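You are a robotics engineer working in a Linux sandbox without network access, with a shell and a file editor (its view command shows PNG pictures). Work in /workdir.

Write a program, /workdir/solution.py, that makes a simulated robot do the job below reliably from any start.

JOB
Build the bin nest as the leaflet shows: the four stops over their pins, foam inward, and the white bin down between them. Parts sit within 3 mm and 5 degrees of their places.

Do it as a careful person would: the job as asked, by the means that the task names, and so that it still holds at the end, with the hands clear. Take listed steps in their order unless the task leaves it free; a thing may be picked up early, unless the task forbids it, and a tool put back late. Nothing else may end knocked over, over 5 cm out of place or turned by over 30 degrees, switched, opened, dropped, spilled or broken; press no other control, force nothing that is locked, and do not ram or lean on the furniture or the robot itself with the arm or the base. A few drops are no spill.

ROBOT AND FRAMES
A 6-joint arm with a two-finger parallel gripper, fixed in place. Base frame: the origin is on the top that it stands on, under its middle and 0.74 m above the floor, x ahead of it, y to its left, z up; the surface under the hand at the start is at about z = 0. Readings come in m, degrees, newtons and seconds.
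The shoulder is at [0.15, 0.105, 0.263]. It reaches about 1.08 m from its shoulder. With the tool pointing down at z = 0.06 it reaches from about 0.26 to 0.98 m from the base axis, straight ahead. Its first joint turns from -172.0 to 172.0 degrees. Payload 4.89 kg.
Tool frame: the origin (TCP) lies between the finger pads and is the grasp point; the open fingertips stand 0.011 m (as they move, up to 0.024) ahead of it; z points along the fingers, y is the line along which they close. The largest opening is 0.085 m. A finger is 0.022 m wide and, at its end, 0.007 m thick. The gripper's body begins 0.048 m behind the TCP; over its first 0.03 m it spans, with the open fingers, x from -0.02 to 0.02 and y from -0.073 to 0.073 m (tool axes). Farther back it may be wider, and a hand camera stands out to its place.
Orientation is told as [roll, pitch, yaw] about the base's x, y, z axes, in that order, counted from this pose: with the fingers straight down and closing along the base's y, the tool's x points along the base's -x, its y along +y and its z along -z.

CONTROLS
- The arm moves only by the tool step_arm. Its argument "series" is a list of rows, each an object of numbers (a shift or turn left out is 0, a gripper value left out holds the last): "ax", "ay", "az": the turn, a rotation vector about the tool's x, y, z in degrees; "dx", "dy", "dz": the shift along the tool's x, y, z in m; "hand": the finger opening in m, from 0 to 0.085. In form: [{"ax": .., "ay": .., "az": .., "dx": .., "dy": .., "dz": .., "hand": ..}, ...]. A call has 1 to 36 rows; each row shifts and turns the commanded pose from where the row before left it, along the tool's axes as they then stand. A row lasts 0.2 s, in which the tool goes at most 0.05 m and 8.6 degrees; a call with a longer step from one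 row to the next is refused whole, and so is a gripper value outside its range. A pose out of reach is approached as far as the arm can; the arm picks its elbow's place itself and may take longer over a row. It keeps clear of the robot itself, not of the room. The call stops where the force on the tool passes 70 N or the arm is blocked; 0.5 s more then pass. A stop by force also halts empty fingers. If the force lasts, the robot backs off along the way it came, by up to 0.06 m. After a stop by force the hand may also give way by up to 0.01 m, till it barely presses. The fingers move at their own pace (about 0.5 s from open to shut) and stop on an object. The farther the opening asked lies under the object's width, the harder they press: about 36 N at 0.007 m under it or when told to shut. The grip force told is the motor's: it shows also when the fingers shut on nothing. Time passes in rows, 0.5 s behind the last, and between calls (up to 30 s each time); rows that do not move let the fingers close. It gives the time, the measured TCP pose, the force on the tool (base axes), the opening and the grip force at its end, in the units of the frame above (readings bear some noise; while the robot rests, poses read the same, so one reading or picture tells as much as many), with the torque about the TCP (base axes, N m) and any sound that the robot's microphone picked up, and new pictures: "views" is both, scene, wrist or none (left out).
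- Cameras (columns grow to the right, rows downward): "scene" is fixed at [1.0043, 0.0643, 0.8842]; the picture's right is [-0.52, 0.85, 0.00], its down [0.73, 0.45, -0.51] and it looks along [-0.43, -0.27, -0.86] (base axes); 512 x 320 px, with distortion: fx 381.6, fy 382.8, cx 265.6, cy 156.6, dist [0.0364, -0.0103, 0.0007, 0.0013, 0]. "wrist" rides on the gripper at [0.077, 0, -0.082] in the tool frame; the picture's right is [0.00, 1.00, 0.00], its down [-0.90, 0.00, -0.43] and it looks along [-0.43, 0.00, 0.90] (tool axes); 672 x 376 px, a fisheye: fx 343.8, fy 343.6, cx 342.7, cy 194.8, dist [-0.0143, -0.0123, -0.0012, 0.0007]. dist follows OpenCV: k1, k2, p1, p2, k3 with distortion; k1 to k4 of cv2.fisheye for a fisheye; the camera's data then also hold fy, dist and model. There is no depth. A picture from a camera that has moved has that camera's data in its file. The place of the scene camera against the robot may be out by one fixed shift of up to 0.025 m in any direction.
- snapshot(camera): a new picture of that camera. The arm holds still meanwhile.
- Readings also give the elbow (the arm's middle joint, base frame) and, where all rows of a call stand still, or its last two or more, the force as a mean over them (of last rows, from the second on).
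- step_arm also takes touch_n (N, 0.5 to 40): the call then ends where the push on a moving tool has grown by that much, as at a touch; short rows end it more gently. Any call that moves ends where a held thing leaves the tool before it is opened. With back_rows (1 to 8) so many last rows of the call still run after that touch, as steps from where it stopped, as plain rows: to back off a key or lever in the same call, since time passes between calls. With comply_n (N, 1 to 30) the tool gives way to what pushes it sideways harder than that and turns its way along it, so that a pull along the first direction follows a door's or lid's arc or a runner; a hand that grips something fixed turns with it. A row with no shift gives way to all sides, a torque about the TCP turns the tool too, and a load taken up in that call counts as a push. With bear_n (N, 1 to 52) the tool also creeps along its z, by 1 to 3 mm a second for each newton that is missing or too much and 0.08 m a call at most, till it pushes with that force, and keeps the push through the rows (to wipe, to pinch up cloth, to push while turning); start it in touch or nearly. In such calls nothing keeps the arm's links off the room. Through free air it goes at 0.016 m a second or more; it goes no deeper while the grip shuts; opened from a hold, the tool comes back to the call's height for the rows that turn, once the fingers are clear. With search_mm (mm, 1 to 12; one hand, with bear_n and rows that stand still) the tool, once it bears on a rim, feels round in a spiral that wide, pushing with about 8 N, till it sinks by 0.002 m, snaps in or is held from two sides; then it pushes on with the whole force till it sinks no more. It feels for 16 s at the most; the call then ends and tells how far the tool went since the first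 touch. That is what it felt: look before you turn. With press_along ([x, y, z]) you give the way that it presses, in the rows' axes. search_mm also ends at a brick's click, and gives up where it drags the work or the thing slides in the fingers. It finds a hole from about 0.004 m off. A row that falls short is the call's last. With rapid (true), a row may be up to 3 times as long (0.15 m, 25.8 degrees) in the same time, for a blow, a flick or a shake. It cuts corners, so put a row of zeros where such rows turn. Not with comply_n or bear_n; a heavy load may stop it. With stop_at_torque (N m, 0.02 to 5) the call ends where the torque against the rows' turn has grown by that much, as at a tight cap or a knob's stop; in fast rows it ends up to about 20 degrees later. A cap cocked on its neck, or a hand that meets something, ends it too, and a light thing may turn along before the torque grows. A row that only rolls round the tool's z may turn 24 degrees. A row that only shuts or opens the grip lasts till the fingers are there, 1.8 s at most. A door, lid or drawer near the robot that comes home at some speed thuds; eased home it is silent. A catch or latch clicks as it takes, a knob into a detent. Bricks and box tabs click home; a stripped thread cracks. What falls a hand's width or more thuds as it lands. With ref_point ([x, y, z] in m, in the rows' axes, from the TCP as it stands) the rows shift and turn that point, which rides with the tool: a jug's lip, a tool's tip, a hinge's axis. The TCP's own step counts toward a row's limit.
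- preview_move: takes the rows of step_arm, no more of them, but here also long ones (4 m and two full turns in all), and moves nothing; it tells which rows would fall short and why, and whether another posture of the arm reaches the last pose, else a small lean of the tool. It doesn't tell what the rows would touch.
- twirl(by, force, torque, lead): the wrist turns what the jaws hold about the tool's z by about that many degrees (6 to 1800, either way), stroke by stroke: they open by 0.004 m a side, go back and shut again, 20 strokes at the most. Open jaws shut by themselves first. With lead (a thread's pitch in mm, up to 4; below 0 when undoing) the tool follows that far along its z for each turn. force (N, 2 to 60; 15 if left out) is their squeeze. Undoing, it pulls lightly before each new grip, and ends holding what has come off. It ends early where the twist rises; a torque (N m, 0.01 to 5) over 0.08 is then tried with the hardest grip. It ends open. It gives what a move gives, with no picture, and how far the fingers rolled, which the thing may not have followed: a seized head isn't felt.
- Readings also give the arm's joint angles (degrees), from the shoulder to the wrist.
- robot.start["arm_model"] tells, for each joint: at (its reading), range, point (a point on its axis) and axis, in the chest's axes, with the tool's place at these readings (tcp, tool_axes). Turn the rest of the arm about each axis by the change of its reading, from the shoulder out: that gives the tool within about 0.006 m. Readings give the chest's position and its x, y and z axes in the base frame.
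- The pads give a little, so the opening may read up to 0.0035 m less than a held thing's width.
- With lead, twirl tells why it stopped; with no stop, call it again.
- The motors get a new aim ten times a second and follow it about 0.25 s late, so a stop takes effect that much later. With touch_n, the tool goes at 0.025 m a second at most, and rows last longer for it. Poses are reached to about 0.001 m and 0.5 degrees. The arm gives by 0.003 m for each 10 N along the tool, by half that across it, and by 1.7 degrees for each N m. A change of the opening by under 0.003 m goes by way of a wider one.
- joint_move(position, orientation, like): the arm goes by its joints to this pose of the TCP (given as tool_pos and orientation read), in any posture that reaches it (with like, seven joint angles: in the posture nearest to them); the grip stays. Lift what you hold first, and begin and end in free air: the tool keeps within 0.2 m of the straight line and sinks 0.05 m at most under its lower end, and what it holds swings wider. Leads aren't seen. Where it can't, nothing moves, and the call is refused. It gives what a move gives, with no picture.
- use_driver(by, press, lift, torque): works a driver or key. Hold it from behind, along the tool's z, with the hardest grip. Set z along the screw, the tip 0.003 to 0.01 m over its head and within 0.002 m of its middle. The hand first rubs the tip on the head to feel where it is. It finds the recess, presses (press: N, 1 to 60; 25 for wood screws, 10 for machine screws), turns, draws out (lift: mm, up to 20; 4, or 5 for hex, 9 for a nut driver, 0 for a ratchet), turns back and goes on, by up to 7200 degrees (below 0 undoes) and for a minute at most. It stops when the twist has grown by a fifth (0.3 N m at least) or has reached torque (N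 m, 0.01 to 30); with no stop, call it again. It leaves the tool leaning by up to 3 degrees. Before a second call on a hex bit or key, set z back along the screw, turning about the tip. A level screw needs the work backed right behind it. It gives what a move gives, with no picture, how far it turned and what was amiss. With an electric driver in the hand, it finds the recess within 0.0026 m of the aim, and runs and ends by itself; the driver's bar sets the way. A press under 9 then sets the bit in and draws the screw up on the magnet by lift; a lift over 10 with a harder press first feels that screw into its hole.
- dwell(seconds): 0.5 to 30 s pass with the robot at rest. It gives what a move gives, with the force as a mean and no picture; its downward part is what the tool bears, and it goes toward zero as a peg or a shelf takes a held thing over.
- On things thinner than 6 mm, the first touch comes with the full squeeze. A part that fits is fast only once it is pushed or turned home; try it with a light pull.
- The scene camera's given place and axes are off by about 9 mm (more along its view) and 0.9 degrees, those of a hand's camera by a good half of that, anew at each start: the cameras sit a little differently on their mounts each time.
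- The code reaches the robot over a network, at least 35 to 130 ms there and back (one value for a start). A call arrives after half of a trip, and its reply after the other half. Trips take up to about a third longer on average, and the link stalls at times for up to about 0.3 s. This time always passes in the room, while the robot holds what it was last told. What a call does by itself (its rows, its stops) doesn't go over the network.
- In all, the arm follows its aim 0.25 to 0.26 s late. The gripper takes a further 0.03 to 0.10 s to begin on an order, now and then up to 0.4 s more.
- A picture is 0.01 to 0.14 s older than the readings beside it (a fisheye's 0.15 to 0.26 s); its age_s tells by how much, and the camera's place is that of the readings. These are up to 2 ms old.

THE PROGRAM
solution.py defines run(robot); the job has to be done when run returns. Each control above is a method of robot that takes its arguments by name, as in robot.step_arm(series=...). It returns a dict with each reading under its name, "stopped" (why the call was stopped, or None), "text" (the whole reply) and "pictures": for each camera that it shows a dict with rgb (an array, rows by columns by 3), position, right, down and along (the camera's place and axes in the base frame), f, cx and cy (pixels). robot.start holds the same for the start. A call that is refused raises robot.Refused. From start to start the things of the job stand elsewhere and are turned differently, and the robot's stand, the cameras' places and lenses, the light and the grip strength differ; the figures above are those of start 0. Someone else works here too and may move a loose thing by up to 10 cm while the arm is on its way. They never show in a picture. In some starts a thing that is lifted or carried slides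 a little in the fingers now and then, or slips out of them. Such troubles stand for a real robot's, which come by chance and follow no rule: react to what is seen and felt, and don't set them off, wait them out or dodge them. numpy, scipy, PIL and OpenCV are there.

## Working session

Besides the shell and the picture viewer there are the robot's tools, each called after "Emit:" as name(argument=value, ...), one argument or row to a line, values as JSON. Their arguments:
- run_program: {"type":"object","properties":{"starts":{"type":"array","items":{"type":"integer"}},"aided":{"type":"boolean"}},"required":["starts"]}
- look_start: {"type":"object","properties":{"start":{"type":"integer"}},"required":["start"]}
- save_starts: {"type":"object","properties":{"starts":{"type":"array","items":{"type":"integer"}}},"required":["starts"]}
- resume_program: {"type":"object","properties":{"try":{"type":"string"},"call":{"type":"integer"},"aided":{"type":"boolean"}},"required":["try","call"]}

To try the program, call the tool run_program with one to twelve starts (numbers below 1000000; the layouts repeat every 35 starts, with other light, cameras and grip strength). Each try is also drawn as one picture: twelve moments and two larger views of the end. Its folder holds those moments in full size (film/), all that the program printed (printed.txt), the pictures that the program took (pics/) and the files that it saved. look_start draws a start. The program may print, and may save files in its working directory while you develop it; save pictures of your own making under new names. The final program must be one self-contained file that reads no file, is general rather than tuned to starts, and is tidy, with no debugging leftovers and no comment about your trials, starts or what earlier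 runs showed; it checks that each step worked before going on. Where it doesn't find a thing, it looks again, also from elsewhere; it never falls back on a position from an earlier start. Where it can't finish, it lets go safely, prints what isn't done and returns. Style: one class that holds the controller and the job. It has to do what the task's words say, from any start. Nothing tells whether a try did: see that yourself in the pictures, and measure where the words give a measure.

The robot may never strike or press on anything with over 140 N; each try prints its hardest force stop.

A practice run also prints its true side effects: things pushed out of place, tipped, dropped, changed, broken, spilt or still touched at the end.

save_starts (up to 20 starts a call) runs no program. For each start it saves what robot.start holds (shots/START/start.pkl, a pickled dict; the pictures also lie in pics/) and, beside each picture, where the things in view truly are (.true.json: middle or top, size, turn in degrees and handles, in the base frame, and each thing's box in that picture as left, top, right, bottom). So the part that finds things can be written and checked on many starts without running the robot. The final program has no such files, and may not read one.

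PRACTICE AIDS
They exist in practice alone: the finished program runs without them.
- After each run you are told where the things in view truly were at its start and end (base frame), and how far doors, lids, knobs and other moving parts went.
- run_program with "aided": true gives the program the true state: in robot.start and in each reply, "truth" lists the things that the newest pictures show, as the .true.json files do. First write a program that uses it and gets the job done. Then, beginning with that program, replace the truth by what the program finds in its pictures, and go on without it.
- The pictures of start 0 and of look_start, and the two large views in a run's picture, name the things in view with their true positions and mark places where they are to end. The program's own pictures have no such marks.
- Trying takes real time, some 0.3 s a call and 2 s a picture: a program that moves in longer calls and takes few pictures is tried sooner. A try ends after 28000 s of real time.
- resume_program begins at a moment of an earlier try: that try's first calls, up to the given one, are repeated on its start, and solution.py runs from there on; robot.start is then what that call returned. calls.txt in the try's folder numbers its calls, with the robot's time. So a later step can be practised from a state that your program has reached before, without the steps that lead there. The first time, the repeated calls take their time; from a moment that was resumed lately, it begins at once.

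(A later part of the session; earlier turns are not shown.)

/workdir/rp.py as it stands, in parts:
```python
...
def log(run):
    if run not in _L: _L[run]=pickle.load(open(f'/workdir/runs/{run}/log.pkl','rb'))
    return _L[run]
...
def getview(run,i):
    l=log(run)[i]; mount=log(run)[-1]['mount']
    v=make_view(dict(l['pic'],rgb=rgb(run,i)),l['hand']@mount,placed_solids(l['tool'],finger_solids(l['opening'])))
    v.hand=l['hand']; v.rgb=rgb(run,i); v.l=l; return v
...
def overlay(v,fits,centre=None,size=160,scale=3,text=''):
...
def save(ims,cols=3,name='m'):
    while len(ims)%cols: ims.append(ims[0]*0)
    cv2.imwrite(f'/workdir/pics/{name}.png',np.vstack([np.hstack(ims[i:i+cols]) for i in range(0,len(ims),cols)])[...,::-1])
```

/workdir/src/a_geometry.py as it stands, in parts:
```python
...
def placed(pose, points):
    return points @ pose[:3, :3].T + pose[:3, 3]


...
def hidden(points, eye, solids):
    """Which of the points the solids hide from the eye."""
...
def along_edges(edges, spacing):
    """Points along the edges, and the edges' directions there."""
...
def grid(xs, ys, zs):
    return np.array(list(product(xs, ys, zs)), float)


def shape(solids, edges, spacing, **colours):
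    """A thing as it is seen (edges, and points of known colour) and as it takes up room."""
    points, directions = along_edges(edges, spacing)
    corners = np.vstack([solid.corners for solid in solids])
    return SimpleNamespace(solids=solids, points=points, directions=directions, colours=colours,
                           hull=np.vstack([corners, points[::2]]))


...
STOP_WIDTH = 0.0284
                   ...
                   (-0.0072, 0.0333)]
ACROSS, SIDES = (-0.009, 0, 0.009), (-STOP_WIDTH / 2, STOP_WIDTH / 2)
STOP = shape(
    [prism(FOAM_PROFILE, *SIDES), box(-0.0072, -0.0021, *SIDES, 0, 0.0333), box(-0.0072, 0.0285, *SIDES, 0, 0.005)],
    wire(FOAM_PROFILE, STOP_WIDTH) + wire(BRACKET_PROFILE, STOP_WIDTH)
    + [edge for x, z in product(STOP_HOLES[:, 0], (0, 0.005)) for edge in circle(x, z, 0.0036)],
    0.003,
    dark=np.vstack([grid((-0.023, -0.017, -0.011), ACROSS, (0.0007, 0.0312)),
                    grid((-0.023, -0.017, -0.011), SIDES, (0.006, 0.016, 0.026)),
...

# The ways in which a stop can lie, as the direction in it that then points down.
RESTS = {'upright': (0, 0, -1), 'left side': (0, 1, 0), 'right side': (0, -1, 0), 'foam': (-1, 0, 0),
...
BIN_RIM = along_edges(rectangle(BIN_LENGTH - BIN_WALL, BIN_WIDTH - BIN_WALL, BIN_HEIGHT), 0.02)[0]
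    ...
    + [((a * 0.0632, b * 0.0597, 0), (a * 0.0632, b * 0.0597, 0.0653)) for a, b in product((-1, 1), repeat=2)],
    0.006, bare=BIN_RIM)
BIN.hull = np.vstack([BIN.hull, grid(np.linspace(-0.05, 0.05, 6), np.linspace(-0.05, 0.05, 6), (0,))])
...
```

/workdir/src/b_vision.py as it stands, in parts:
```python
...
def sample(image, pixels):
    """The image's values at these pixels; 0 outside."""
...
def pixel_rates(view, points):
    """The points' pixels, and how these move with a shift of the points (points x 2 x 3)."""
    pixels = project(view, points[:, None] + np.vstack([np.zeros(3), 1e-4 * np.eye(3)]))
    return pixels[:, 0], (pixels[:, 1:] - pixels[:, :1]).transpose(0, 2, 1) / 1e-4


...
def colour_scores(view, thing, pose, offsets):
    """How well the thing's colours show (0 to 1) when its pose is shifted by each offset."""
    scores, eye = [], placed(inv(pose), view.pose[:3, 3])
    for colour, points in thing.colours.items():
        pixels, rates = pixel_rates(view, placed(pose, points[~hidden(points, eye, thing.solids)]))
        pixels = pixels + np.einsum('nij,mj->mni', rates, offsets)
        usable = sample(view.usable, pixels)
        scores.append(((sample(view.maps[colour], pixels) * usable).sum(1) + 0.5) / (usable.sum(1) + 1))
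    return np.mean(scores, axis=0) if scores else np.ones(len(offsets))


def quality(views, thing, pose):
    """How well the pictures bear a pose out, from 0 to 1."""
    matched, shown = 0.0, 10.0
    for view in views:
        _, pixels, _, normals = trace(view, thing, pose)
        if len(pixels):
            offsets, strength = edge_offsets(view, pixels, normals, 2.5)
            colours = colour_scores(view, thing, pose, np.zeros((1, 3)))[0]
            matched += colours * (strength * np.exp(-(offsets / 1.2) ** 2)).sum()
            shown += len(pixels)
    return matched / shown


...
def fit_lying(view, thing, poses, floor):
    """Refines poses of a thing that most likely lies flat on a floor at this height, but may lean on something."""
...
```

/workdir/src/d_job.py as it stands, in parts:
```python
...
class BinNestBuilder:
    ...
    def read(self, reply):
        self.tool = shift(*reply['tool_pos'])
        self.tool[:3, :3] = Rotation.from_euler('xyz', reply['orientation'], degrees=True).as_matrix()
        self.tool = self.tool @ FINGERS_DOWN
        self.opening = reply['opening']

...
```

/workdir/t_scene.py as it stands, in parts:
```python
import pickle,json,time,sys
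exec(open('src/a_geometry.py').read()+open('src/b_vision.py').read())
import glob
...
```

```bash
cd /workdir && ls runs && ls runs/010_start1 && cat runs/010_start1/printed.txt | cut -c1-170 | sed -n 1,400p | awk 'NR>95' | head -220; cat v1.py; cat shots/1/pics/*scene*.true.json 2>/dev/null | head -80
```

```text
002_start1
004_start0
005_start0
006_start0
007_start0
008_start0
009_start0
010_start0
010_start1
010_start27
calls.txt
film
film.png
log.pkl
pics
printed.txt
solution.py
    plate n1 q0.83 (0.5498 -0.1901 0.0000 yaw 0.1 tilt 0.0) change 0.4 mm 0.11
    add stop pic 22 q0.73 d0.27 upright (0.5498 -0.1005 0.0125 yaw 90.0 tilt 1.0) SEATED ERR -0.2 0.2 0.5 yaw -0.0 (true tilt 1)
    add stop pic 22 q0.72 d0.27 upright (0.6428 -0.1896 0.0125 yaw -0.3 tilt 1.2) SEATED ERR -0.5 0.4 0.5 yaw -0.3 (true tilt 1)
    add stop pic 22 q0.73 d0.28 upright (0.4569 -0.1904 0.0124 yaw -179.9 tilt 1.0) SEATED ERR 0.2 -0.4 0.3 yaw 0.1 (true tilt 1)
  plan cost 11 grip 0 w0.0284 back 0.0115 open 0.054 tool (0.9043 -0.1572 0.0269 yaw -96.2 tilt 1.2) roll -103 -> (0.5500 -0.2797 0.0120 yaw -90.0 tilt 0.0) entry 0.012 [
 pic 23 call 98 t=227 tool (0.9040 -0.1553 0.0983 yaw -96.2 tilt 1.0)
    add stop pic 23 q0.70 d0.19 upright (0.9031 -0.1680 0.0006 yaw -94.5 tilt 1.2)  ERR 0.3 -0.6 0.6 yaw 0.5 (true tilt 1)
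    rej stop pic 23 q0.36 d0.36 top (1.1968 -0.0965 0.0339 yaw -153.9 tilt 6.5)  ERR 292.1 69.7 0.0 yaw -58.9 (true tilt 1)
  plan cost 10 grip 0 w0.0284 back 0.0115 open 0.054 tool (0.9041 -0.1574 0.0273 yaw -94.5 tilt 1.2) roll -105 -> (0.5500 -0.2797 0.0120 yaw -90.0 tilt 0.0) entry 0.012 [
  grasped call 103 opening 0.0288
 pic 24 call 104 t=236 tool (0.9047 -0.1568 0.0452 yaw -94.3 tilt 1.2)
    held q0.72 moved [0.68 0.15 0.52] turn [-0.1  0.9  0.1] ERR -0.2 -0.4 -0.3 yaw -0.4 (true tilt 1)
   STOPPED 105 stopped in row 13: the held thing left the tool; the commanded pose is now the measured one [-0.7, -0.2, -0.4]
Setback: the stop slipped out of the fingers.
 pic 25 call 109 t=247 tool (0.5495 -0.1377 0.1690 yaw -90.0 tilt 19.9)
    plate n1 q0.84 (0.5497 -0.1898 0.0000 yaw 0.1 tilt 0.0) change 0.3 mm 0.14
    add stop pic 25 q0.76 d0.27 upright (0.5499 -0.1003 0.0125 yaw 89.8 tilt 1.0) SEATED ERR -0.1 0.4 0.5 yaw -0.2 (true tilt 1)
    add stop pic 25 q0.61 d0.28 upright (0.6430 -0.1894 0.0126 yaw -0.1 tilt 1.4) SEATED ERR -0.4 0.5 0.6 yaw -0.1 (true tilt 1)
    add stop pic 25 q0.64 d0.28 upright (0.4568 -0.1903 0.0125 yaw 179.8 tilt 1.3) SEATED ERR 0.1 -0.3 0.5 yaw -0.2 (true tilt 1)
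    rej stop pic 25 q0.42 d0.33 top (0.7768 -0.2052 0.0336 yaw -89.0 tilt 5.6)  ERR -3.1 -0.8 1.7 yaw -4.0 (true tilt 90)
    rej stop pic 25 q0.21 d0.33 top (0.3264 -0.1979 0.0339 yaw 179.8 tilt 6.5)  ERR -132.6 -8.0 -12.0 yaw -0.2 (true tilt 1)
 pic 26 call 111 t=254 tool (0.7452 -0.2068 0.1695 yaw -75.1 tilt 0.2)
    rej stop pic 26 q0.17 d0.24 foam (0.7967 -0.2010 0.0286 yaw -96.8 tilt 90.0)  ERR -0.3 5.2 13.6 yaw -11.8 (true tilt 90)
    rej stop pic 26 q0.23 d0.25 foam (0.6767 -0.2081 0.0286 yaw -17.1 tilt 89.9)  ERR 33.5 -35.1 -0.4 yaw -17.1 (true tilt 1)
    add stop pic 26 q0.60 d0.25 right side (0.7980 -0.2052 0.0175 yaw -86.0 tilt 82.3)  ERR 1.2 -0.3 0.2 yaw -1.0 (true tilt 90)
    rej stop pic 26 q0.13 d0.34 foam (0.5006 -0.2325 0.0406 yaw -124.9 tilt 90.0)  ERR 27.9 -36.1 11.6 yaw 55.1 (true tilt 1)
  plan cost 455 grip 40 w0.0265 back 0.0115 open 0.052 tool (0.7771 -0.1912 0.0263 yaw -176.0 tilt 0.3) roll -29 -> (0.6569 -0.1247 0.0262 yaw -80.0 tilt 90.0) entry 0.00
 pic 27 call 114 t=268 tool (0.7758 -0.1914 0.0958 yaw -176.1 tilt 0.5)
    rej stop pic 27 q0.40 d0.19 right side (0.7966 -0.2049 0.0140 yaw -85.8 tilt 90.0)  ERR -0.3 -0.1 -1.0 yaw -0.8 (true tilt 90)
    rej stop pic 27 q0.23 d0.20 left side (0.7999 -0.2373 0.0144 yaw 0.4 tilt 89.3)  ERR 19.8 -14.3 -0.8 yaw 85.4 (true tilt 90)
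Setback: the stop is not where it was.
 pic 28 call 118 t=277 tool (0.7757 -0.1858 0.1699 yaw 150.0 tilt 0.3)
    rej stop pic 28 q0.20 d0.23 top (0.6681 -0.1883 0.0339 yaw 163.4 tilt 6.6)  ERR 23.2 2.2 -11.9 yaw 163.4 (true tilt 1)
    add stop pic 28 q0.53 d0.26 right side (0.7963 -0.2050 0.0142 yaw -85.8 tilt 89.9)  ERR -0.7 -0.2 -0.8 yaw -0.8 (true tilt 90)
    rej stop pic 28 q0.15 d0.24 foam (0.7858 -0.1955 0.0285 yaw 73.7 tilt 89.9)  ERR 14.3 -4.3 13.6 yaw 158.7 (true tilt 90)
  plan cost 313 grip 53 w0.0265 back 0.0180 open 0.052 tool (0.7683 -0.1914 0.0308 yaw -175.7 tilt 22.4) roll -32 -> (0.6518 -0.1213 0.0120 yaw -40.0 tilt 0.0) entry 0.00
 pic 29 call 121 t=289 tool (0.7422 -0.1937 0.0953 yaw -175.6 tilt 22.6)
    rej stop pic 29 q0.38 d0.20 right side (0.7971 -0.2048 0.0140 yaw -85.9 tilt 89.6)  ERR 0.1 0.0 -1.1 yaw -0.9 (true tilt 90)
    rej stop pic 29 q0.33 d0.21 upright (0.7926 -0.2131 0.0001 yaw 1.8 tilt 1.2)  ERR 12.5 -6.7 2.1 yaw 86.8 (true tilt 90)
Setback: the stop is not where it was.
 pic 30 call 125 t=298 tool (0.7743 -0.1911 0.1689 yaw -150.1 tilt 0.3)
    rej stop pic 30 q0.34 d0.22 top (0.6726 -0.1982 0.0340 yaw 90.1 tilt 6.2)  ERR 30.5 -6.6 -11.9 yaw 90.1 (true tilt 1)
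    add stop pic 30 q0.51 d0.25 right side (0.7965 -0.2049 0.0141 yaw -85.6 tilt 89.9)  ERR -0.5 -0.2 -0.8 yaw -0.6 (true tilt 90)
    rej stop pic 30 q0.13 d0.25 ends (0.7978 -0.2170 0.0230 yaw 6.0 tilt 42.8)  ERR 6.3 -12.1 -4.5 yaw 91.0 (true tilt 90)
  plan cost 313 grip 53 w0.0265 back 0.0180 open 0.052 tool (0.7685 -0.1916 0.0308 yaw -175.5 tilt 22.4) roll -32 -> (0.6518 -0.1213 0.0120 yaw -40.0 tilt 0.0) entry 0.00
 pic 31 call 128 t=312 tool (0.7410 -0.1934 0.0957 yaw -175.5 tilt 22.3)
    rej stop pic 31 q0.36 d0.20 right side (0.7970 -0.2048 0.0141 yaw -85.9 tilt 89.7)  ERR 0.0 0.0 -1.0 yaw -0.9 (true tilt 90)
Setback: the stop is not where it was.
 pic 32 call 132 t=320 tool (0.7743 -0.1836 0.1698 yaw 134.9 tilt 0.1)
    rej stop pic 32 q0.24 d0.27 upright (0.6624 -0.1929 -0.0001 yaw 179.7 tilt 0.2)  ERR 19.3 -2.8 -12.1 yaw 179.7 (true tilt 1)
    add stop pic 32 q0.53 d0.26 right side (0.7967 -0.2050 0.0141 yaw -85.8 tilt 89.9)  ERR -0.3 -0.2 -0.8 yaw -0.8 (true tilt 90)
  plan cost 314 grip 53 w0.0265 back 0.0180 open 0.052 tool (0.7687 -0.1915 0.0307 yaw -175.7 tilt 22.4) roll -32 -> (0.6518 -0.1213 0.0120 yaw -40.0 tilt 0.0) entry 0.00
 pic 33 call 135 t=333 tool (0.7417 -0.1941 0.0958 yaw -175.6 tilt 22.4)
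    rej stop pic 33 q0.37 d0.20 right side (0.7970 -0.2047 0.0141 yaw -85.9 tilt 89.5)  ERR -0.0 0.1 -1.1 yaw -0.9 (true tilt 90)
Setback: the stop is not where it was.
 pic 34 call 139 t=340 tool (0.7741 -0.1917 0.1700 yaw -149.9 tilt 0.1)
    rej stop pic 34 q0.34 d0.22 top (0.6729 -0.1984 0.0347 yaw 89.8 tilt 8.2)  ERR 30.7 -6.1 -11.1 yaw 89.8 (true tilt 1)
    add stop pic 34 q0.52 d0.26 right side (0.7967 -0.2048 0.0142 yaw -85.6 tilt 90.0)  ERR -0.3 -0.1 -0.8 yaw -0.6 (true tilt 90)
    rej stop pic 34 q0.13 d0.25 ends (0.7979 -0.2170 0.0231 yaw 6.1 tilt 42.7)  ERR 6.4 -12.2 -4.4 yaw 91.1 (true tilt 90)
  plan cost 313 grip 53 w0.0265 back 0.0180 open 0.052 tool (0.7687 -0.1915 0.0308 yaw -175.5 tilt 22.5) roll -32 -> (0.6518 -0.1213 0.0120 yaw -40.0 tilt 0.0) entry 0.00
 pic 35 call 142 t=352 tool (0.7438 -0.1939 0.0958 yaw -175.6 tilt 22.4)
    rej stop pic 35 q0.38 d0.20 right side (0.7966 -0.2046 0.0139 yaw -85.8 tilt 89.8)  ERR -0.4 0.2 -1.1 yaw -0.8 (true tilt 90)
Setback: the stop is not where it was.
 pic 36 call 146 t=359 tool (0.7745 -0.1913 0.1696 yaw -149.7 tilt 0.2)
    rej stop pic 36 q0.20 d0.26 upright (0.6608 -0.2193 0.0001 yaw 180.0 tilt 0.4)  ERR 18.0 -29.3 -11.9 yaw 180.0 (true tilt 1)
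    add stop pic 36 q0.50 d0.26 right side (0.7966 -0.2048 0.0142 yaw -85.7 tilt 89.9)  ERR -0.4 -0.1 -0.8 yaw -0.7 (true tilt 90)
    rej stop pic 36 q0.13 d0.25 ends (0.7979 -0.2170 0.0231 yaw 5.7 tilt 42.7)  ERR 6.5 -12.1 -4.4 yaw 90.7 (true tilt 90)
 pic 37 call 148 t=366 tool (0.7883 -0.1830 0.1343 yaw -150.2 tilt 0.2)
    rej stop pic 37 q0.20 d0.20 foam (0.6770 -0.1888 0.0286 yaw -14.2 tilt 90.0)  ERR 34.5 18.2 -0.4 yaw -14.2 (true tilt 1)
    add stop pic 37 q0.50 d0.22 right side (0.7965 -0.2049 0.0142 yaw -85.8 tilt 89.8)  ERR -0.4 -0.1 -0.8 yaw -0.8 (true tilt 90)
    rej stop pic 37 q0.18 d0.20 foam (0.7808 -0.2137 0.0287 yaw 0.3 tilt 89.7)  ERR 17.7 -5.8 13.6 yaw 85.3 (true tilt 90)
  plan cost 313 grip 53 w0.0265 back 0.0180 open 0.052 tool (0.7686 -0.1914 0.0308 yaw -175.7 tilt 22.3) roll -32 -> (0.6518 -0.1213 0.0120 yaw -40.0 tilt 0.0) entry 0.00
 pic 38 call 151 t=378 tool (0.7411 -0.1947 0.0963 yaw -175.6 tilt 22.0)
    rej stop pic 38 q0.35 d0.20 right side (0.7970 -0.2048 0.0143 yaw -85.9 tilt 89.6)  ERR 0.0 0.0 -0.8 yaw -0.9 (true tilt 90)
Setback: the stop is not where it was.
 pic 39 call 155 t=384 tool (0.7743 -0.1925 0.1692 yaw -150.0 tilt 0.1)
    rej stop pic 39 q0.25 d0.23 ends (0.6747 -0.2019 0.0230 yaw 97.1 tilt 42.8)  ERR 33.3 -23.3 -18.5 yaw 97.1 (true tilt 1)
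    add stop pic 39 q0.50 d0.26 right side (0.7966 -0.2049 0.0142 yaw -85.7 tilt 90.0)  ERR -0.3 -0.2 -0.8 yaw -0.7 (true tilt 90)
    rej stop pic 39 q0.13 d0.27 upright (0.7980 -0.2169 0.0000 yaw 5.0 tilt 0.0)  ERR 18.0 -10.9 2.0 yaw 90.0 (true tilt 90)
 pic 40 call 157 t=392 tool (0.7887 -0.1832 0.1341 yaw -150.0 tilt 0.1)
    rej stop pic 40 q0.20 d0.23 upright (0.6743 -0.1733 0.0000 yaw 100.4 tilt 0.1)  ERR 31.3 16.7 -12.0 yaw 100.4 (true tilt 1)
    add stop pic 40 q0.49 d0.22 right side (0.7967 -0.2048 0.0141 yaw -85.8 tilt 89.9)  ERR -0.3 -0.1 -0.8 yaw -0.8 (true tilt 90)
    rej stop pic 40 q0.16 d0.20 foam (0.7811 -0.2129 0.0286 yaw -66.1 tilt 90.0)  ERR 18.0 -5.1 13.6 yaw 18.9 (true tilt 90)
  plan cost 313 grip 53 w0.0265 back 0.0180 open 0.052 tool (0.7688 -0.1914 0.0308 yaw -175.8 tilt 22.4) roll -32 -> (0.6518 -0.1213 0.0120 yaw -40.0 tilt 0.0) entry 0.00
 pic 41 call 160 t=404 tool (0.7418 -0.1920 0.0956 yaw -175.7 tilt 22.1)
    rej stop pic 41 q0.37 d0.20 right side (0.7970 -0.2047 0.0142 yaw -85.8 tilt 89.8)  ERR 0.1 0.0 -0.9 yaw -0.8 (true tilt 90)
Setback: the stop is not where it was.
 pic 42 call 164 t=412 tool (0.7739 -0.1835 0.1713 yaw 134.9 tilt 0.3)
    rej stop pic 42 q0.32 d0.23 top (0.6692 -0.1851 0.0408 yaw 178.9 tilt 13.5)  ERR 22.7 2.9 -4.7 yaw 178.9 (true tilt 1)
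    add stop pic 42 q0.55 d0.26 right side (0.7965 -0.2050 0.0142 yaw -85.9 tilt 89.9)  ERR -0.4 -0.2 -0.8 yaw -0.9 (true tilt 90)
  plan cost 314 grip 53 w0.0265 back 0.0180 open 0.052 tool (0.7686 -0.1914 0.0307 yaw -175.8 tilt 22.4) roll -32 -> (0.6518 -0.1213 0.0120 yaw -40.0 tilt 0.0) entry 0.00
 pic 43 call 167 t=424 tool (0.7427 -0.1937 0.0941 yaw -175.8 tilt 22.2)
    rej stop pic 43 q0.38 d0.20 right side (0.7968 -0.2049 0.0141 yaw -85.9 tilt 89.7)  ERR -0.1 -0.1 -1.0 yaw -0.9 (true tilt 90)
    rej stop pic 43 q0.31 d0.21 upright (0.7923 -0.2136 0.0001 yaw 1.0 tilt 0.8)  ERR 12.2 -7.3 2.1 yaw 86.0 (true tilt 90)
Setback: the stop is not where it was.
 pic 44 call 171 t=433 tool (0.7737 -0.1870 0.1692 yaw 165.1 tilt 0.4)
    rej stop pic 44 q0.25 d0.22 top (0.6740 -0.1939 0.0346 yaw 95.1 tilt 6.3)  ERR 30.4 -2.1 -11.3 yaw 95.1 (true tilt 1)
    add stop pic 44 q0.48 d0.26 right side (0.7965 -0.2050 0.0141 yaw -85.9 tilt 90.0)  ERR -0.4 -0.2 -0.9 yaw -0.9 (true tilt 90)
    rej stop pic 44 q0.14 d0.24 foam (0.7854 -0.1957 0.0286 yaw 13.3 tilt 89.9)  ERR 13.4 -4.6 13.6 yaw 98.3 (true tilt 90)
 pic 45 call 173 t=440 tool (0.7892 -0.1924 0.1348 yaw 165.1 tilt 0.2)
    rej stop pic 45 q0.34 d0.21 ends (0.6777 -0.2432 0.0247 yaw -96.4 tilt 41.9)  ERR 32.7 -42.0 -17.0 yaw -96.4 (true tilt 1)
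    add stop pic 45 q0.48 d0.22 right side (0.7967 -0.2050 0.0141 yaw -85.9 tilt 89.9)  ERR -0.3 -0.2 -0.9 yaw -0.9 (true tilt 90)
    rej stop pic 45 q0.14 d0.20 foam (0.7868 -0.1956 0.0286 yaw -139.5 tilt 89.9)  ERR 14.6 -4.8 13.6 yaw -54.5 (true tilt 90)
  plan cost 313 grip 53 w0.0265 back 0.0180 open 0.052 tool (0.7688 -0.1915 0.0307 yaw -175.8 tilt 22.4) roll -32 -> (0.6518 -0.1213 0.0120 yaw -40.0 tilt 0.0) entry 0.00
 pic 46 call 176 t=451 tool (0.7420 -0.1932 0.0950 yaw -175.7 tilt 22.3)
    rej stop pic 46 q0.39 d0.20 right side (0.7971 -0.2047 0.0142 yaw -86.0 tilt 89.6)  ERR 0.1 0.1 -0.9 yaw -1.0 (true tilt 90)
    rej stop pic 46 q0.29 d0.21 upright (0.7927 -0.2133 0.0002 yaw 1.3 tilt 0.8)  ERR 12.6 -7.1 2.2 yaw 86.3 (true tilt 90)
Setback: the stop is not where it was.
 pic 47 call 180 t=460 tool (0.7747 -0.1832 0.1716 yaw 134.9 tilt 0.1)
    rej stop pic 47 q0.25 d0.25 left side (0.6597 -0.1754 0.0142 yaw -176.8 tilt 90.0)  ERR 17.6 -2.4 -14.8 yaw -176.8 (true tilt 1)
    add stop pic 47 q0.55 d0.26 right side (0.7968 -0.2048 0.0142 yaw -85.6 tilt 89.9)  ERR -0.2 -0.1 -0.8 yaw -0.6 (true tilt 90)
  plan cost 314 grip 53 w0.0265 back 0.0180 open 0.052 tool (0.7687 -0.1914 0.0307 yaw -175.4 tilt 22.6) roll -32 -> (0.6518 -0.1213 0.0120 yaw -40.0 tilt 0.0) entry 0.00
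 pic 48 call 183 t=473 tool (0.7424 -0.1930 0.0940 yaw -175.4 tilt 22.7)
    rej stop pic 48 q0.38 d0.20 right side (0.7972 -0.2049 0.0141 yaw -85.9 tilt 89.6)  ERR 0.2 -0.1 -1.0 yaw -0.9 (true tilt 90)
Setback: the stop is not where it was.
 pic 49 call 187 t=481 tool (0.7760 -0.1925 0.1707 yaw -135.2 tilt 0.4)
    rej stop pic 49 q0.18 d0.24 ends (0.6766 -0.1993 0.0230 yaw 95.4 tilt 42.7)  ERR 34.5 -20.8 -18.5 yaw 95.4 (true tilt 1)
    rej stop pic 49 q0.14 d0.24 foam (0.7847 -0.2170 0.0285 yaw -142.1 tilt 89.7)  ERR 20.1 -3.6 13.6 yaw -57.1 (true tilt 90)
    add stop pic 49 q0.51 d0.25 right side (0.7965 -0.2049 0.0142 yaw -85.7 tilt 90.0)  ERR -0.4 -0.2 -0.8 yaw -0.7 (true tilt 90)
  plan cost 313 grip 53 w0.0265 back 0.0180 open 0.052 tool (0.7686 -0.1915 0.0308 yaw -175.6 tilt 22.5) roll -32 -> (0.6518 -0.1213 0.0120 yaw -40.0 tilt 0.0) entry 0.00
 pic 50 call 190 t=492 tool (0.7424 -0.1931 0.0951 yaw -175.3 tilt 22.5)
    rej stop pic 50 q0.38 d0.20 right side (0.7969 -0.2046 0.0142 yaw -85.7 tilt 89.6)  ERR -0.1 0.2 -0.9 yaw -0.7 (true tilt 90)
    rej stop pic 50 q0.30 d0.21 upright (0.7928 -0.2132 0.0001 yaw 1.2 tilt 0.8)  ERR 12.7 -7.0 2.1 yaw 86.2 (true tilt 90)
Setback: the stop is not where it was.
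 pic 51 call 194 t=501 tool (0.7786 -0.1943 0.1699 yaw -105.3 tilt 0.1)
    rej stop pic 51 q0.16 d0.23 foam (0.7967 -0.2110 0.0287 yaw -161.4 tilt 89.6)  ERR -0.3 -6.5 13.6 yaw -76.4 (true tilt 90)
    add stop pic 51 q0.62 d0.25 right side (0.7980 -0.2052 0.0183 yaw -85.8 tilt 81.1)  ERR 1.3 -0.4 0.7 yaw -0.8 (true tilt 90)
  plan cost 456 grip 40 w0.0265 back 0.0115 open 0.052 tool (0.7769 -0.1912 0.0267 yaw -175.8 tilt 1.5) roll -30 -> (0.6569 -0.1247 0.0262 yaw -80.0 tilt 90.0) entry 0.00
 pic 52 call 197 t=515 tool (0.7749 -0.1911 0.0966 yaw -175.5 tilt 1.5)
    rej stop pic 52 q0.40 d0.19 right side (0.7967 -0.2048 0.0140 yaw -85.9 tilt 89.9)  ERR -0.3 -0.0 -1.0 yaw -0.9 (true tilt 90)
    rej stop pic 52 q0.21 d0.20 upright (0.7961 -0.2131 -0.0001 yaw 2.6 tilt 1.1)  ERR 16.2 -6.7 1.9 yaw 87.6 (true tilt 90)
Setback: the stop is not where it was.
 pic 53 call 201 t=524 tool (0.7788 -0.1931 0.1700 yaw -120.1 tilt 0.4)
    rej stop pic 53 q0.16 d0.24 foam (0.7896 -0.2001 0.0286 yaw 138.7 tilt 89.8)  ERR 16.4 -9.6 13.6 yaw -136.3 (true tilt 90)
    add stop pic 53 q0.49 d0.25 right side (0.7964 -0.2050 0.0142 yaw -85.7 tilt 90.0)  ERR -0.6 -0.3 -0.8 yaw -0.7 (true tilt 90)
 pic 54 call 203 t=530 tool (0.7846 -0.1809 0.1349 yaw -120.1 tilt 0.2)
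    rej stop pic 54 q0.20 d0.23 upright (0.7812 -0.1977 -0.0002 yaw 94.0 tilt 0.3)  ERR 1.1 8.4 1.8 yaw 179.0 (true tilt 90)
    add stop pic 54 q0.44 d0.21 right side (0.7964 -0.2048 0.0143 yaw -85.7 tilt 90.0)  ERR -0.6 -0.1 -0.7 yaw -0.7 (true tilt 90)
    add stop pic 54 q0.47 d0.52 foam (1.2274 -0.2511 0.0286 yaw 8.4 tilt 89.9)  ERR 430.7 -41.8 13.7 yaw 93.4 (true tilt 90)
  plan cost 314 grip 53 w0.0265 back 0.0180 open 0.052 tool (0.7684 -0.1915 0.0309 yaw -175.6 tilt 22.5) roll -32 -> (0.6518 -0.1213 0.0120 yaw -40.0 tilt 0.0) entry 0.00
 pic 55 call 206 t=546 tool (0.7416 -0.1929 0.0956 yaw -175.6 tilt 22.2)
    rej stop pic 55 q0.37 d0.20 right side (0.7970 -0.2046 0.0140 yaw -85.9 tilt 89.8)  ERR 0.0 0.2 -1.0 yaw -0.9 (true tilt 90)
    rej stop pic 55 q0.31 d0.21 upright (0.7929 -0.2131 0.0002 yaw 1.5 tilt 0.9)  ERR 12.8 -6.8 2.2 yaw 86.5 (true tilt 90)
Setback: the stop is not where it was.
Setback: the camera cannot get there.
Setback: the camera cannot get there.
Setback: the camera cannot get there.
Setback: the camera cannot get there.
Setback: the camera cannot get there.
Setback: the camera cannot get there.
Setback: the camera cannot get there.
Setback: the camera cannot get there.
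Setback: the camera cannot get there.
Setback: the camera cannot get there.
Setback: the camera cannot get there.
Setback: the camera cannot get there.
Setback: the camera cannot get there.
Setback: the camera cannot get there.
Setback: the camera cannot get there.
Setback: the camera cannot get there.
Setback: the camera cannot get there.
Setback: the camera cannot get there.
Setback: the camera cannot get there.
Setback: the camera cannot get there.
Setback: the arm fell short: it did not follow.
Setback: the camera cannot get there.
Setback: the arm fell short: it did not follow.
Setback: the camera cannot get there.
Setback: the arm fell short: it did not follow.
Setback: the camera cannot get there.
Setback: the arm fell short: it did not follow.
Setback: the camera cannot get there.
Setback: the arm fell short: it did not follow.
Setback: the camera cannot get there.
Setback: the arm fell short: it did not follow.
Setback: the camera cannot get there.
Setback: the arm fell short: it did not follow.
Setback: the camera cannot get there.
Setback: the arm fell short: it did not follow.
Setback: the camera cannot get there.
Setback: the arm fell short: it did not follow.
Setback: the camera cannot get there.
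Setback: the arm fell short: it did not follow.
Setback: the camera cannot get there.
Setback: the arm fell short: it did not follow.
Setback: the camera cannot get there.
Setback: the arm fell short: it did not follow.
Setback: the camera cannot get there.
Setback: the arm fell short: it did not follow.
Setback: the camera cannot get there.
Setback: the arm fell short: it did not follow.
Setback: the camera cannot get there.
Setback: the arm fell short: it did not follow.
Setback: the camera cannot get there.
Setback: the arm fell short: it did not follow.
Setback: the camera cannot get there.
Setback: the arm fell short: it did not follow.
Not done: only 3 of the four stops are on their pins and the bin is not in the nest.
END calls 243 pics 56 t=586 cpu 215
from rp import *
run='010_start1'; ims=[]
pose=[p for n,p,s,r in log(run)[29]['things'] if n=='stop' and not s][0]
for i in (26,27,28,29,30,37):
    v=getview(run,i); p,q=fit_lying(v,STOP,[pose],0)
    ims.append(overlay(v,[(STOP,p)],pose[:3,3],140,text=f'{i} q{q:.2f} col {colour_scores(v,STOP,p,np.zeros((1,3)))[0]:.2f}'))
save(ims)
{"time_s": 0.0, "things": [{"name": "padded stop", "centre": [0.743, -0.058, 0.017], "size": [0.057, 0.029, 0.034], "yaw": 54.0, "tilt": 1, "foot_top_z": [0.0, 0.035], "box": [227, 213, 257, 246]}, {"name": "padded stop", "centre": [0.903, -0.167, 0.017], "size": [0.057, 0.029, 0.034], "yaw": -95.0, "tilt": 1, "foot_top_z": [0.0, 0.035], "box": [137, 271, 174, 301]}, {"name": "padded stop", "centre": [0.758, -0.218, 0.017], "size": [0.057, 0.029, 0.034], "yaw": 114.0, "tilt": 1, "foot_top_z": [0.0, 0.035], "box": [150, 208, 180, 231]}, {"name": "padded stop", "centre": [0.375, 0.012, 0.017], "size": [0.057, 0.029, 0.034], "yaw": -22.0, "tilt": 1, "foot_top_z": [0.0, 0.035], "box": [299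, 122, 320, 144]}, {"name": "empty parts bin", "centre": [0.295, -0.266, 0.033], "size": [0.127, 0.12, 0.066], "yaw": -152.0, "tilt": 0, "foot_top_z": [0.0, 0.066], "box": [197, 76, 246, 122]}, {"name": "nest plate", "centre": [0.55, -0.19, 0.012], "size": [0.27, 0.25, 0.024], "yaw": 180.0, "tilt": 0, "foot_top_z": [0.0, 0.024], "box": [141, 124, 278, 212]}, {"name": "leaflet", "centre": [0.46, -0.509, 0.133], "size": [0.42, 0.193, 0.265], "yaw": -175.0, "tilt": 0, "foot_top_z": [0.0, 0.265], "box": [13, 2, 177, 180]}]}
```

View /workdir/start0/pics/000_scene.png

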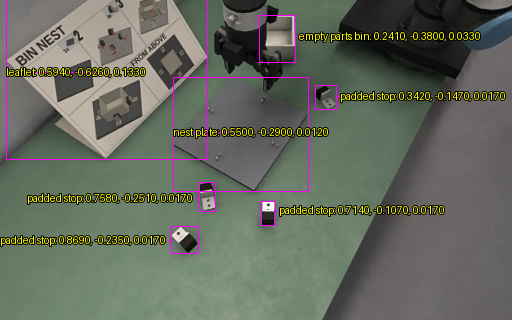

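```bash
cd /workdir && cp -r src src_v1 && python3 - <<'EOF'
import re
p='src/a_geometry.py'; s=open(p).read()
s=s.replace('''def shape(solids, edges, spacing, **colours):
    """A thing as it is seen (edges, and points of known colour) and as it takes up room."""
    points, directions = along_edges(edges, spacing)
    corners = np.vstack([solid.corners for solid in solids])
    return SimpleNamespace(solids=solids, points=points, directions=directions, colours=colours,
                           hull=np.vstack([corners, points[::2]]))
''','''def shape(solids, edges, spacing, patches=()):
    """A thing as it takes up room and as it is seen: its edges, and patches (colour, facing, points).

    A patch with a facing shows its colour only while it faces up; else it mirrors the bench.
    """
    points, directions = along_edges(edges, spacing)
    corners = np.vstack([solid.corners for solid in solids])
    return SimpleNamespace(solids=solids, points=points, directions=directions, patches=patches,
                           hull=np.vstack([corners, points[::2]]))
''')
a=s.index("    dark=np.vstack([grid((-0.023"); b=s.index("# The ways in which a stop can lie")
s=s[:a]+'''    [('dark', None, np.vstack([grid((-0.023, -0.017, -0.011), ACROSS, (0.0007, 0.0312)),
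                               grid((-0.023, -0.017, -0.011), SIDES, (0.006, 0.016, 0.026)),
                               grid((-0.0286,), ACROSS, (0.006, 0.015, 0.024))])),
     ('bare', (0, 0, 1), np.vstack([grid(ALONG_FOOT, ACROSS[::2], (0.005,)), grid((-0.0046,), ACROSS, (0.0333,))])),
     ('bare', (0, 0, -1), grid((-0.004, *ALONG_FOOT), ACROSS[::2], (0,))),
     ('bare', (1, 0, 0), np.vstack([grid((-0.0021,), ACROSS, (0.012, 0.026)), grid((0.0285,), ACROSS, (0.0025,))]))]
    + [('bare', (0, np.sign(y), 0), np.vstack([grid(ALONG_FOOT, (y,), (0.0025,)),
                                               grid((-0.0046,), (y,), (0.003, 0.012, 0.021, 0.03))])) for y in SIDES])

'''+s[b:]
s=s.replace("ACROSS, SIDES = (-0.009, 0, 0.009), (-STOP_WIDTH / 2, STOP_WIDTH / 2)","ACROSS, SIDES, ALONG_FOOT = (-0.009, 0, 0.009), (-STOP_WIDTH / 2, STOP_WIDTH / 2), (0.002, 0.009, 0.016, 0.024)")
s=s.replace("0.006, bare=BIN_RIM)","0.006, [('bare', None, BIN_RIM)])")
open(p,'w').write(s)
p='src/b_vision.py'; s=open(p).read()
a=s.index("    scores, eye = [], placed(inv(pose)"); b=s.index("def quality(")
s=s[:a]+'''    scores, eye = [], placed(inv(pose), view.pose[:3, 3])
    for colour, facing, points in thing.patches:
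        if facing is None or pose[2, :3] @ facing > 0.6:
            pixels, rates = pixel_rates(view, placed(pose, points[~hidden(points, eye, thing.solids)]))
            pixels = pixels + np.einsum('nij,mj->mni', rates, offsets)
            usable = sample(view.usable, pixels)
            scores.append(((sample(view.maps[colour], pixels) * usable).sum(1) + 0.5) / (usable.sum(1) + 1))
    return np.mean(scores, axis=0) if scores else np.ones(len(offsets))


'''+s[b:]
open(p,'w').write(s)
EOF
cat > v1.py <<'EOF'
from rp import *
run='010_start1'; ims=[]
pose=[p for n,p,s,r in log(run)[29]['things'] if n=='stop' and not s][0]
for i in (26,27,28,29,30,37):
    v=getview(run,i); p,q=fit_lying(v,STOP,[pose],0)
    parts=[]
    for pa in STOP.patches:
        t=SimpleNamespace(**{**vars(STOP),'patches':[pa]})
        if pa[1] is None or p[2,:3]@pa[1]>0.6: parts.append('%.2f'%colour_scores(v,t,p,np.zeros((1,3)))[0])
    ims.append(overlay(v,[(STOP,p)],pose[:3,3],140,text=f'{i} q{q:.2f} col {parts}'))
save(ims)
EOF
python3 v1.py
```

```text
(no output)
```

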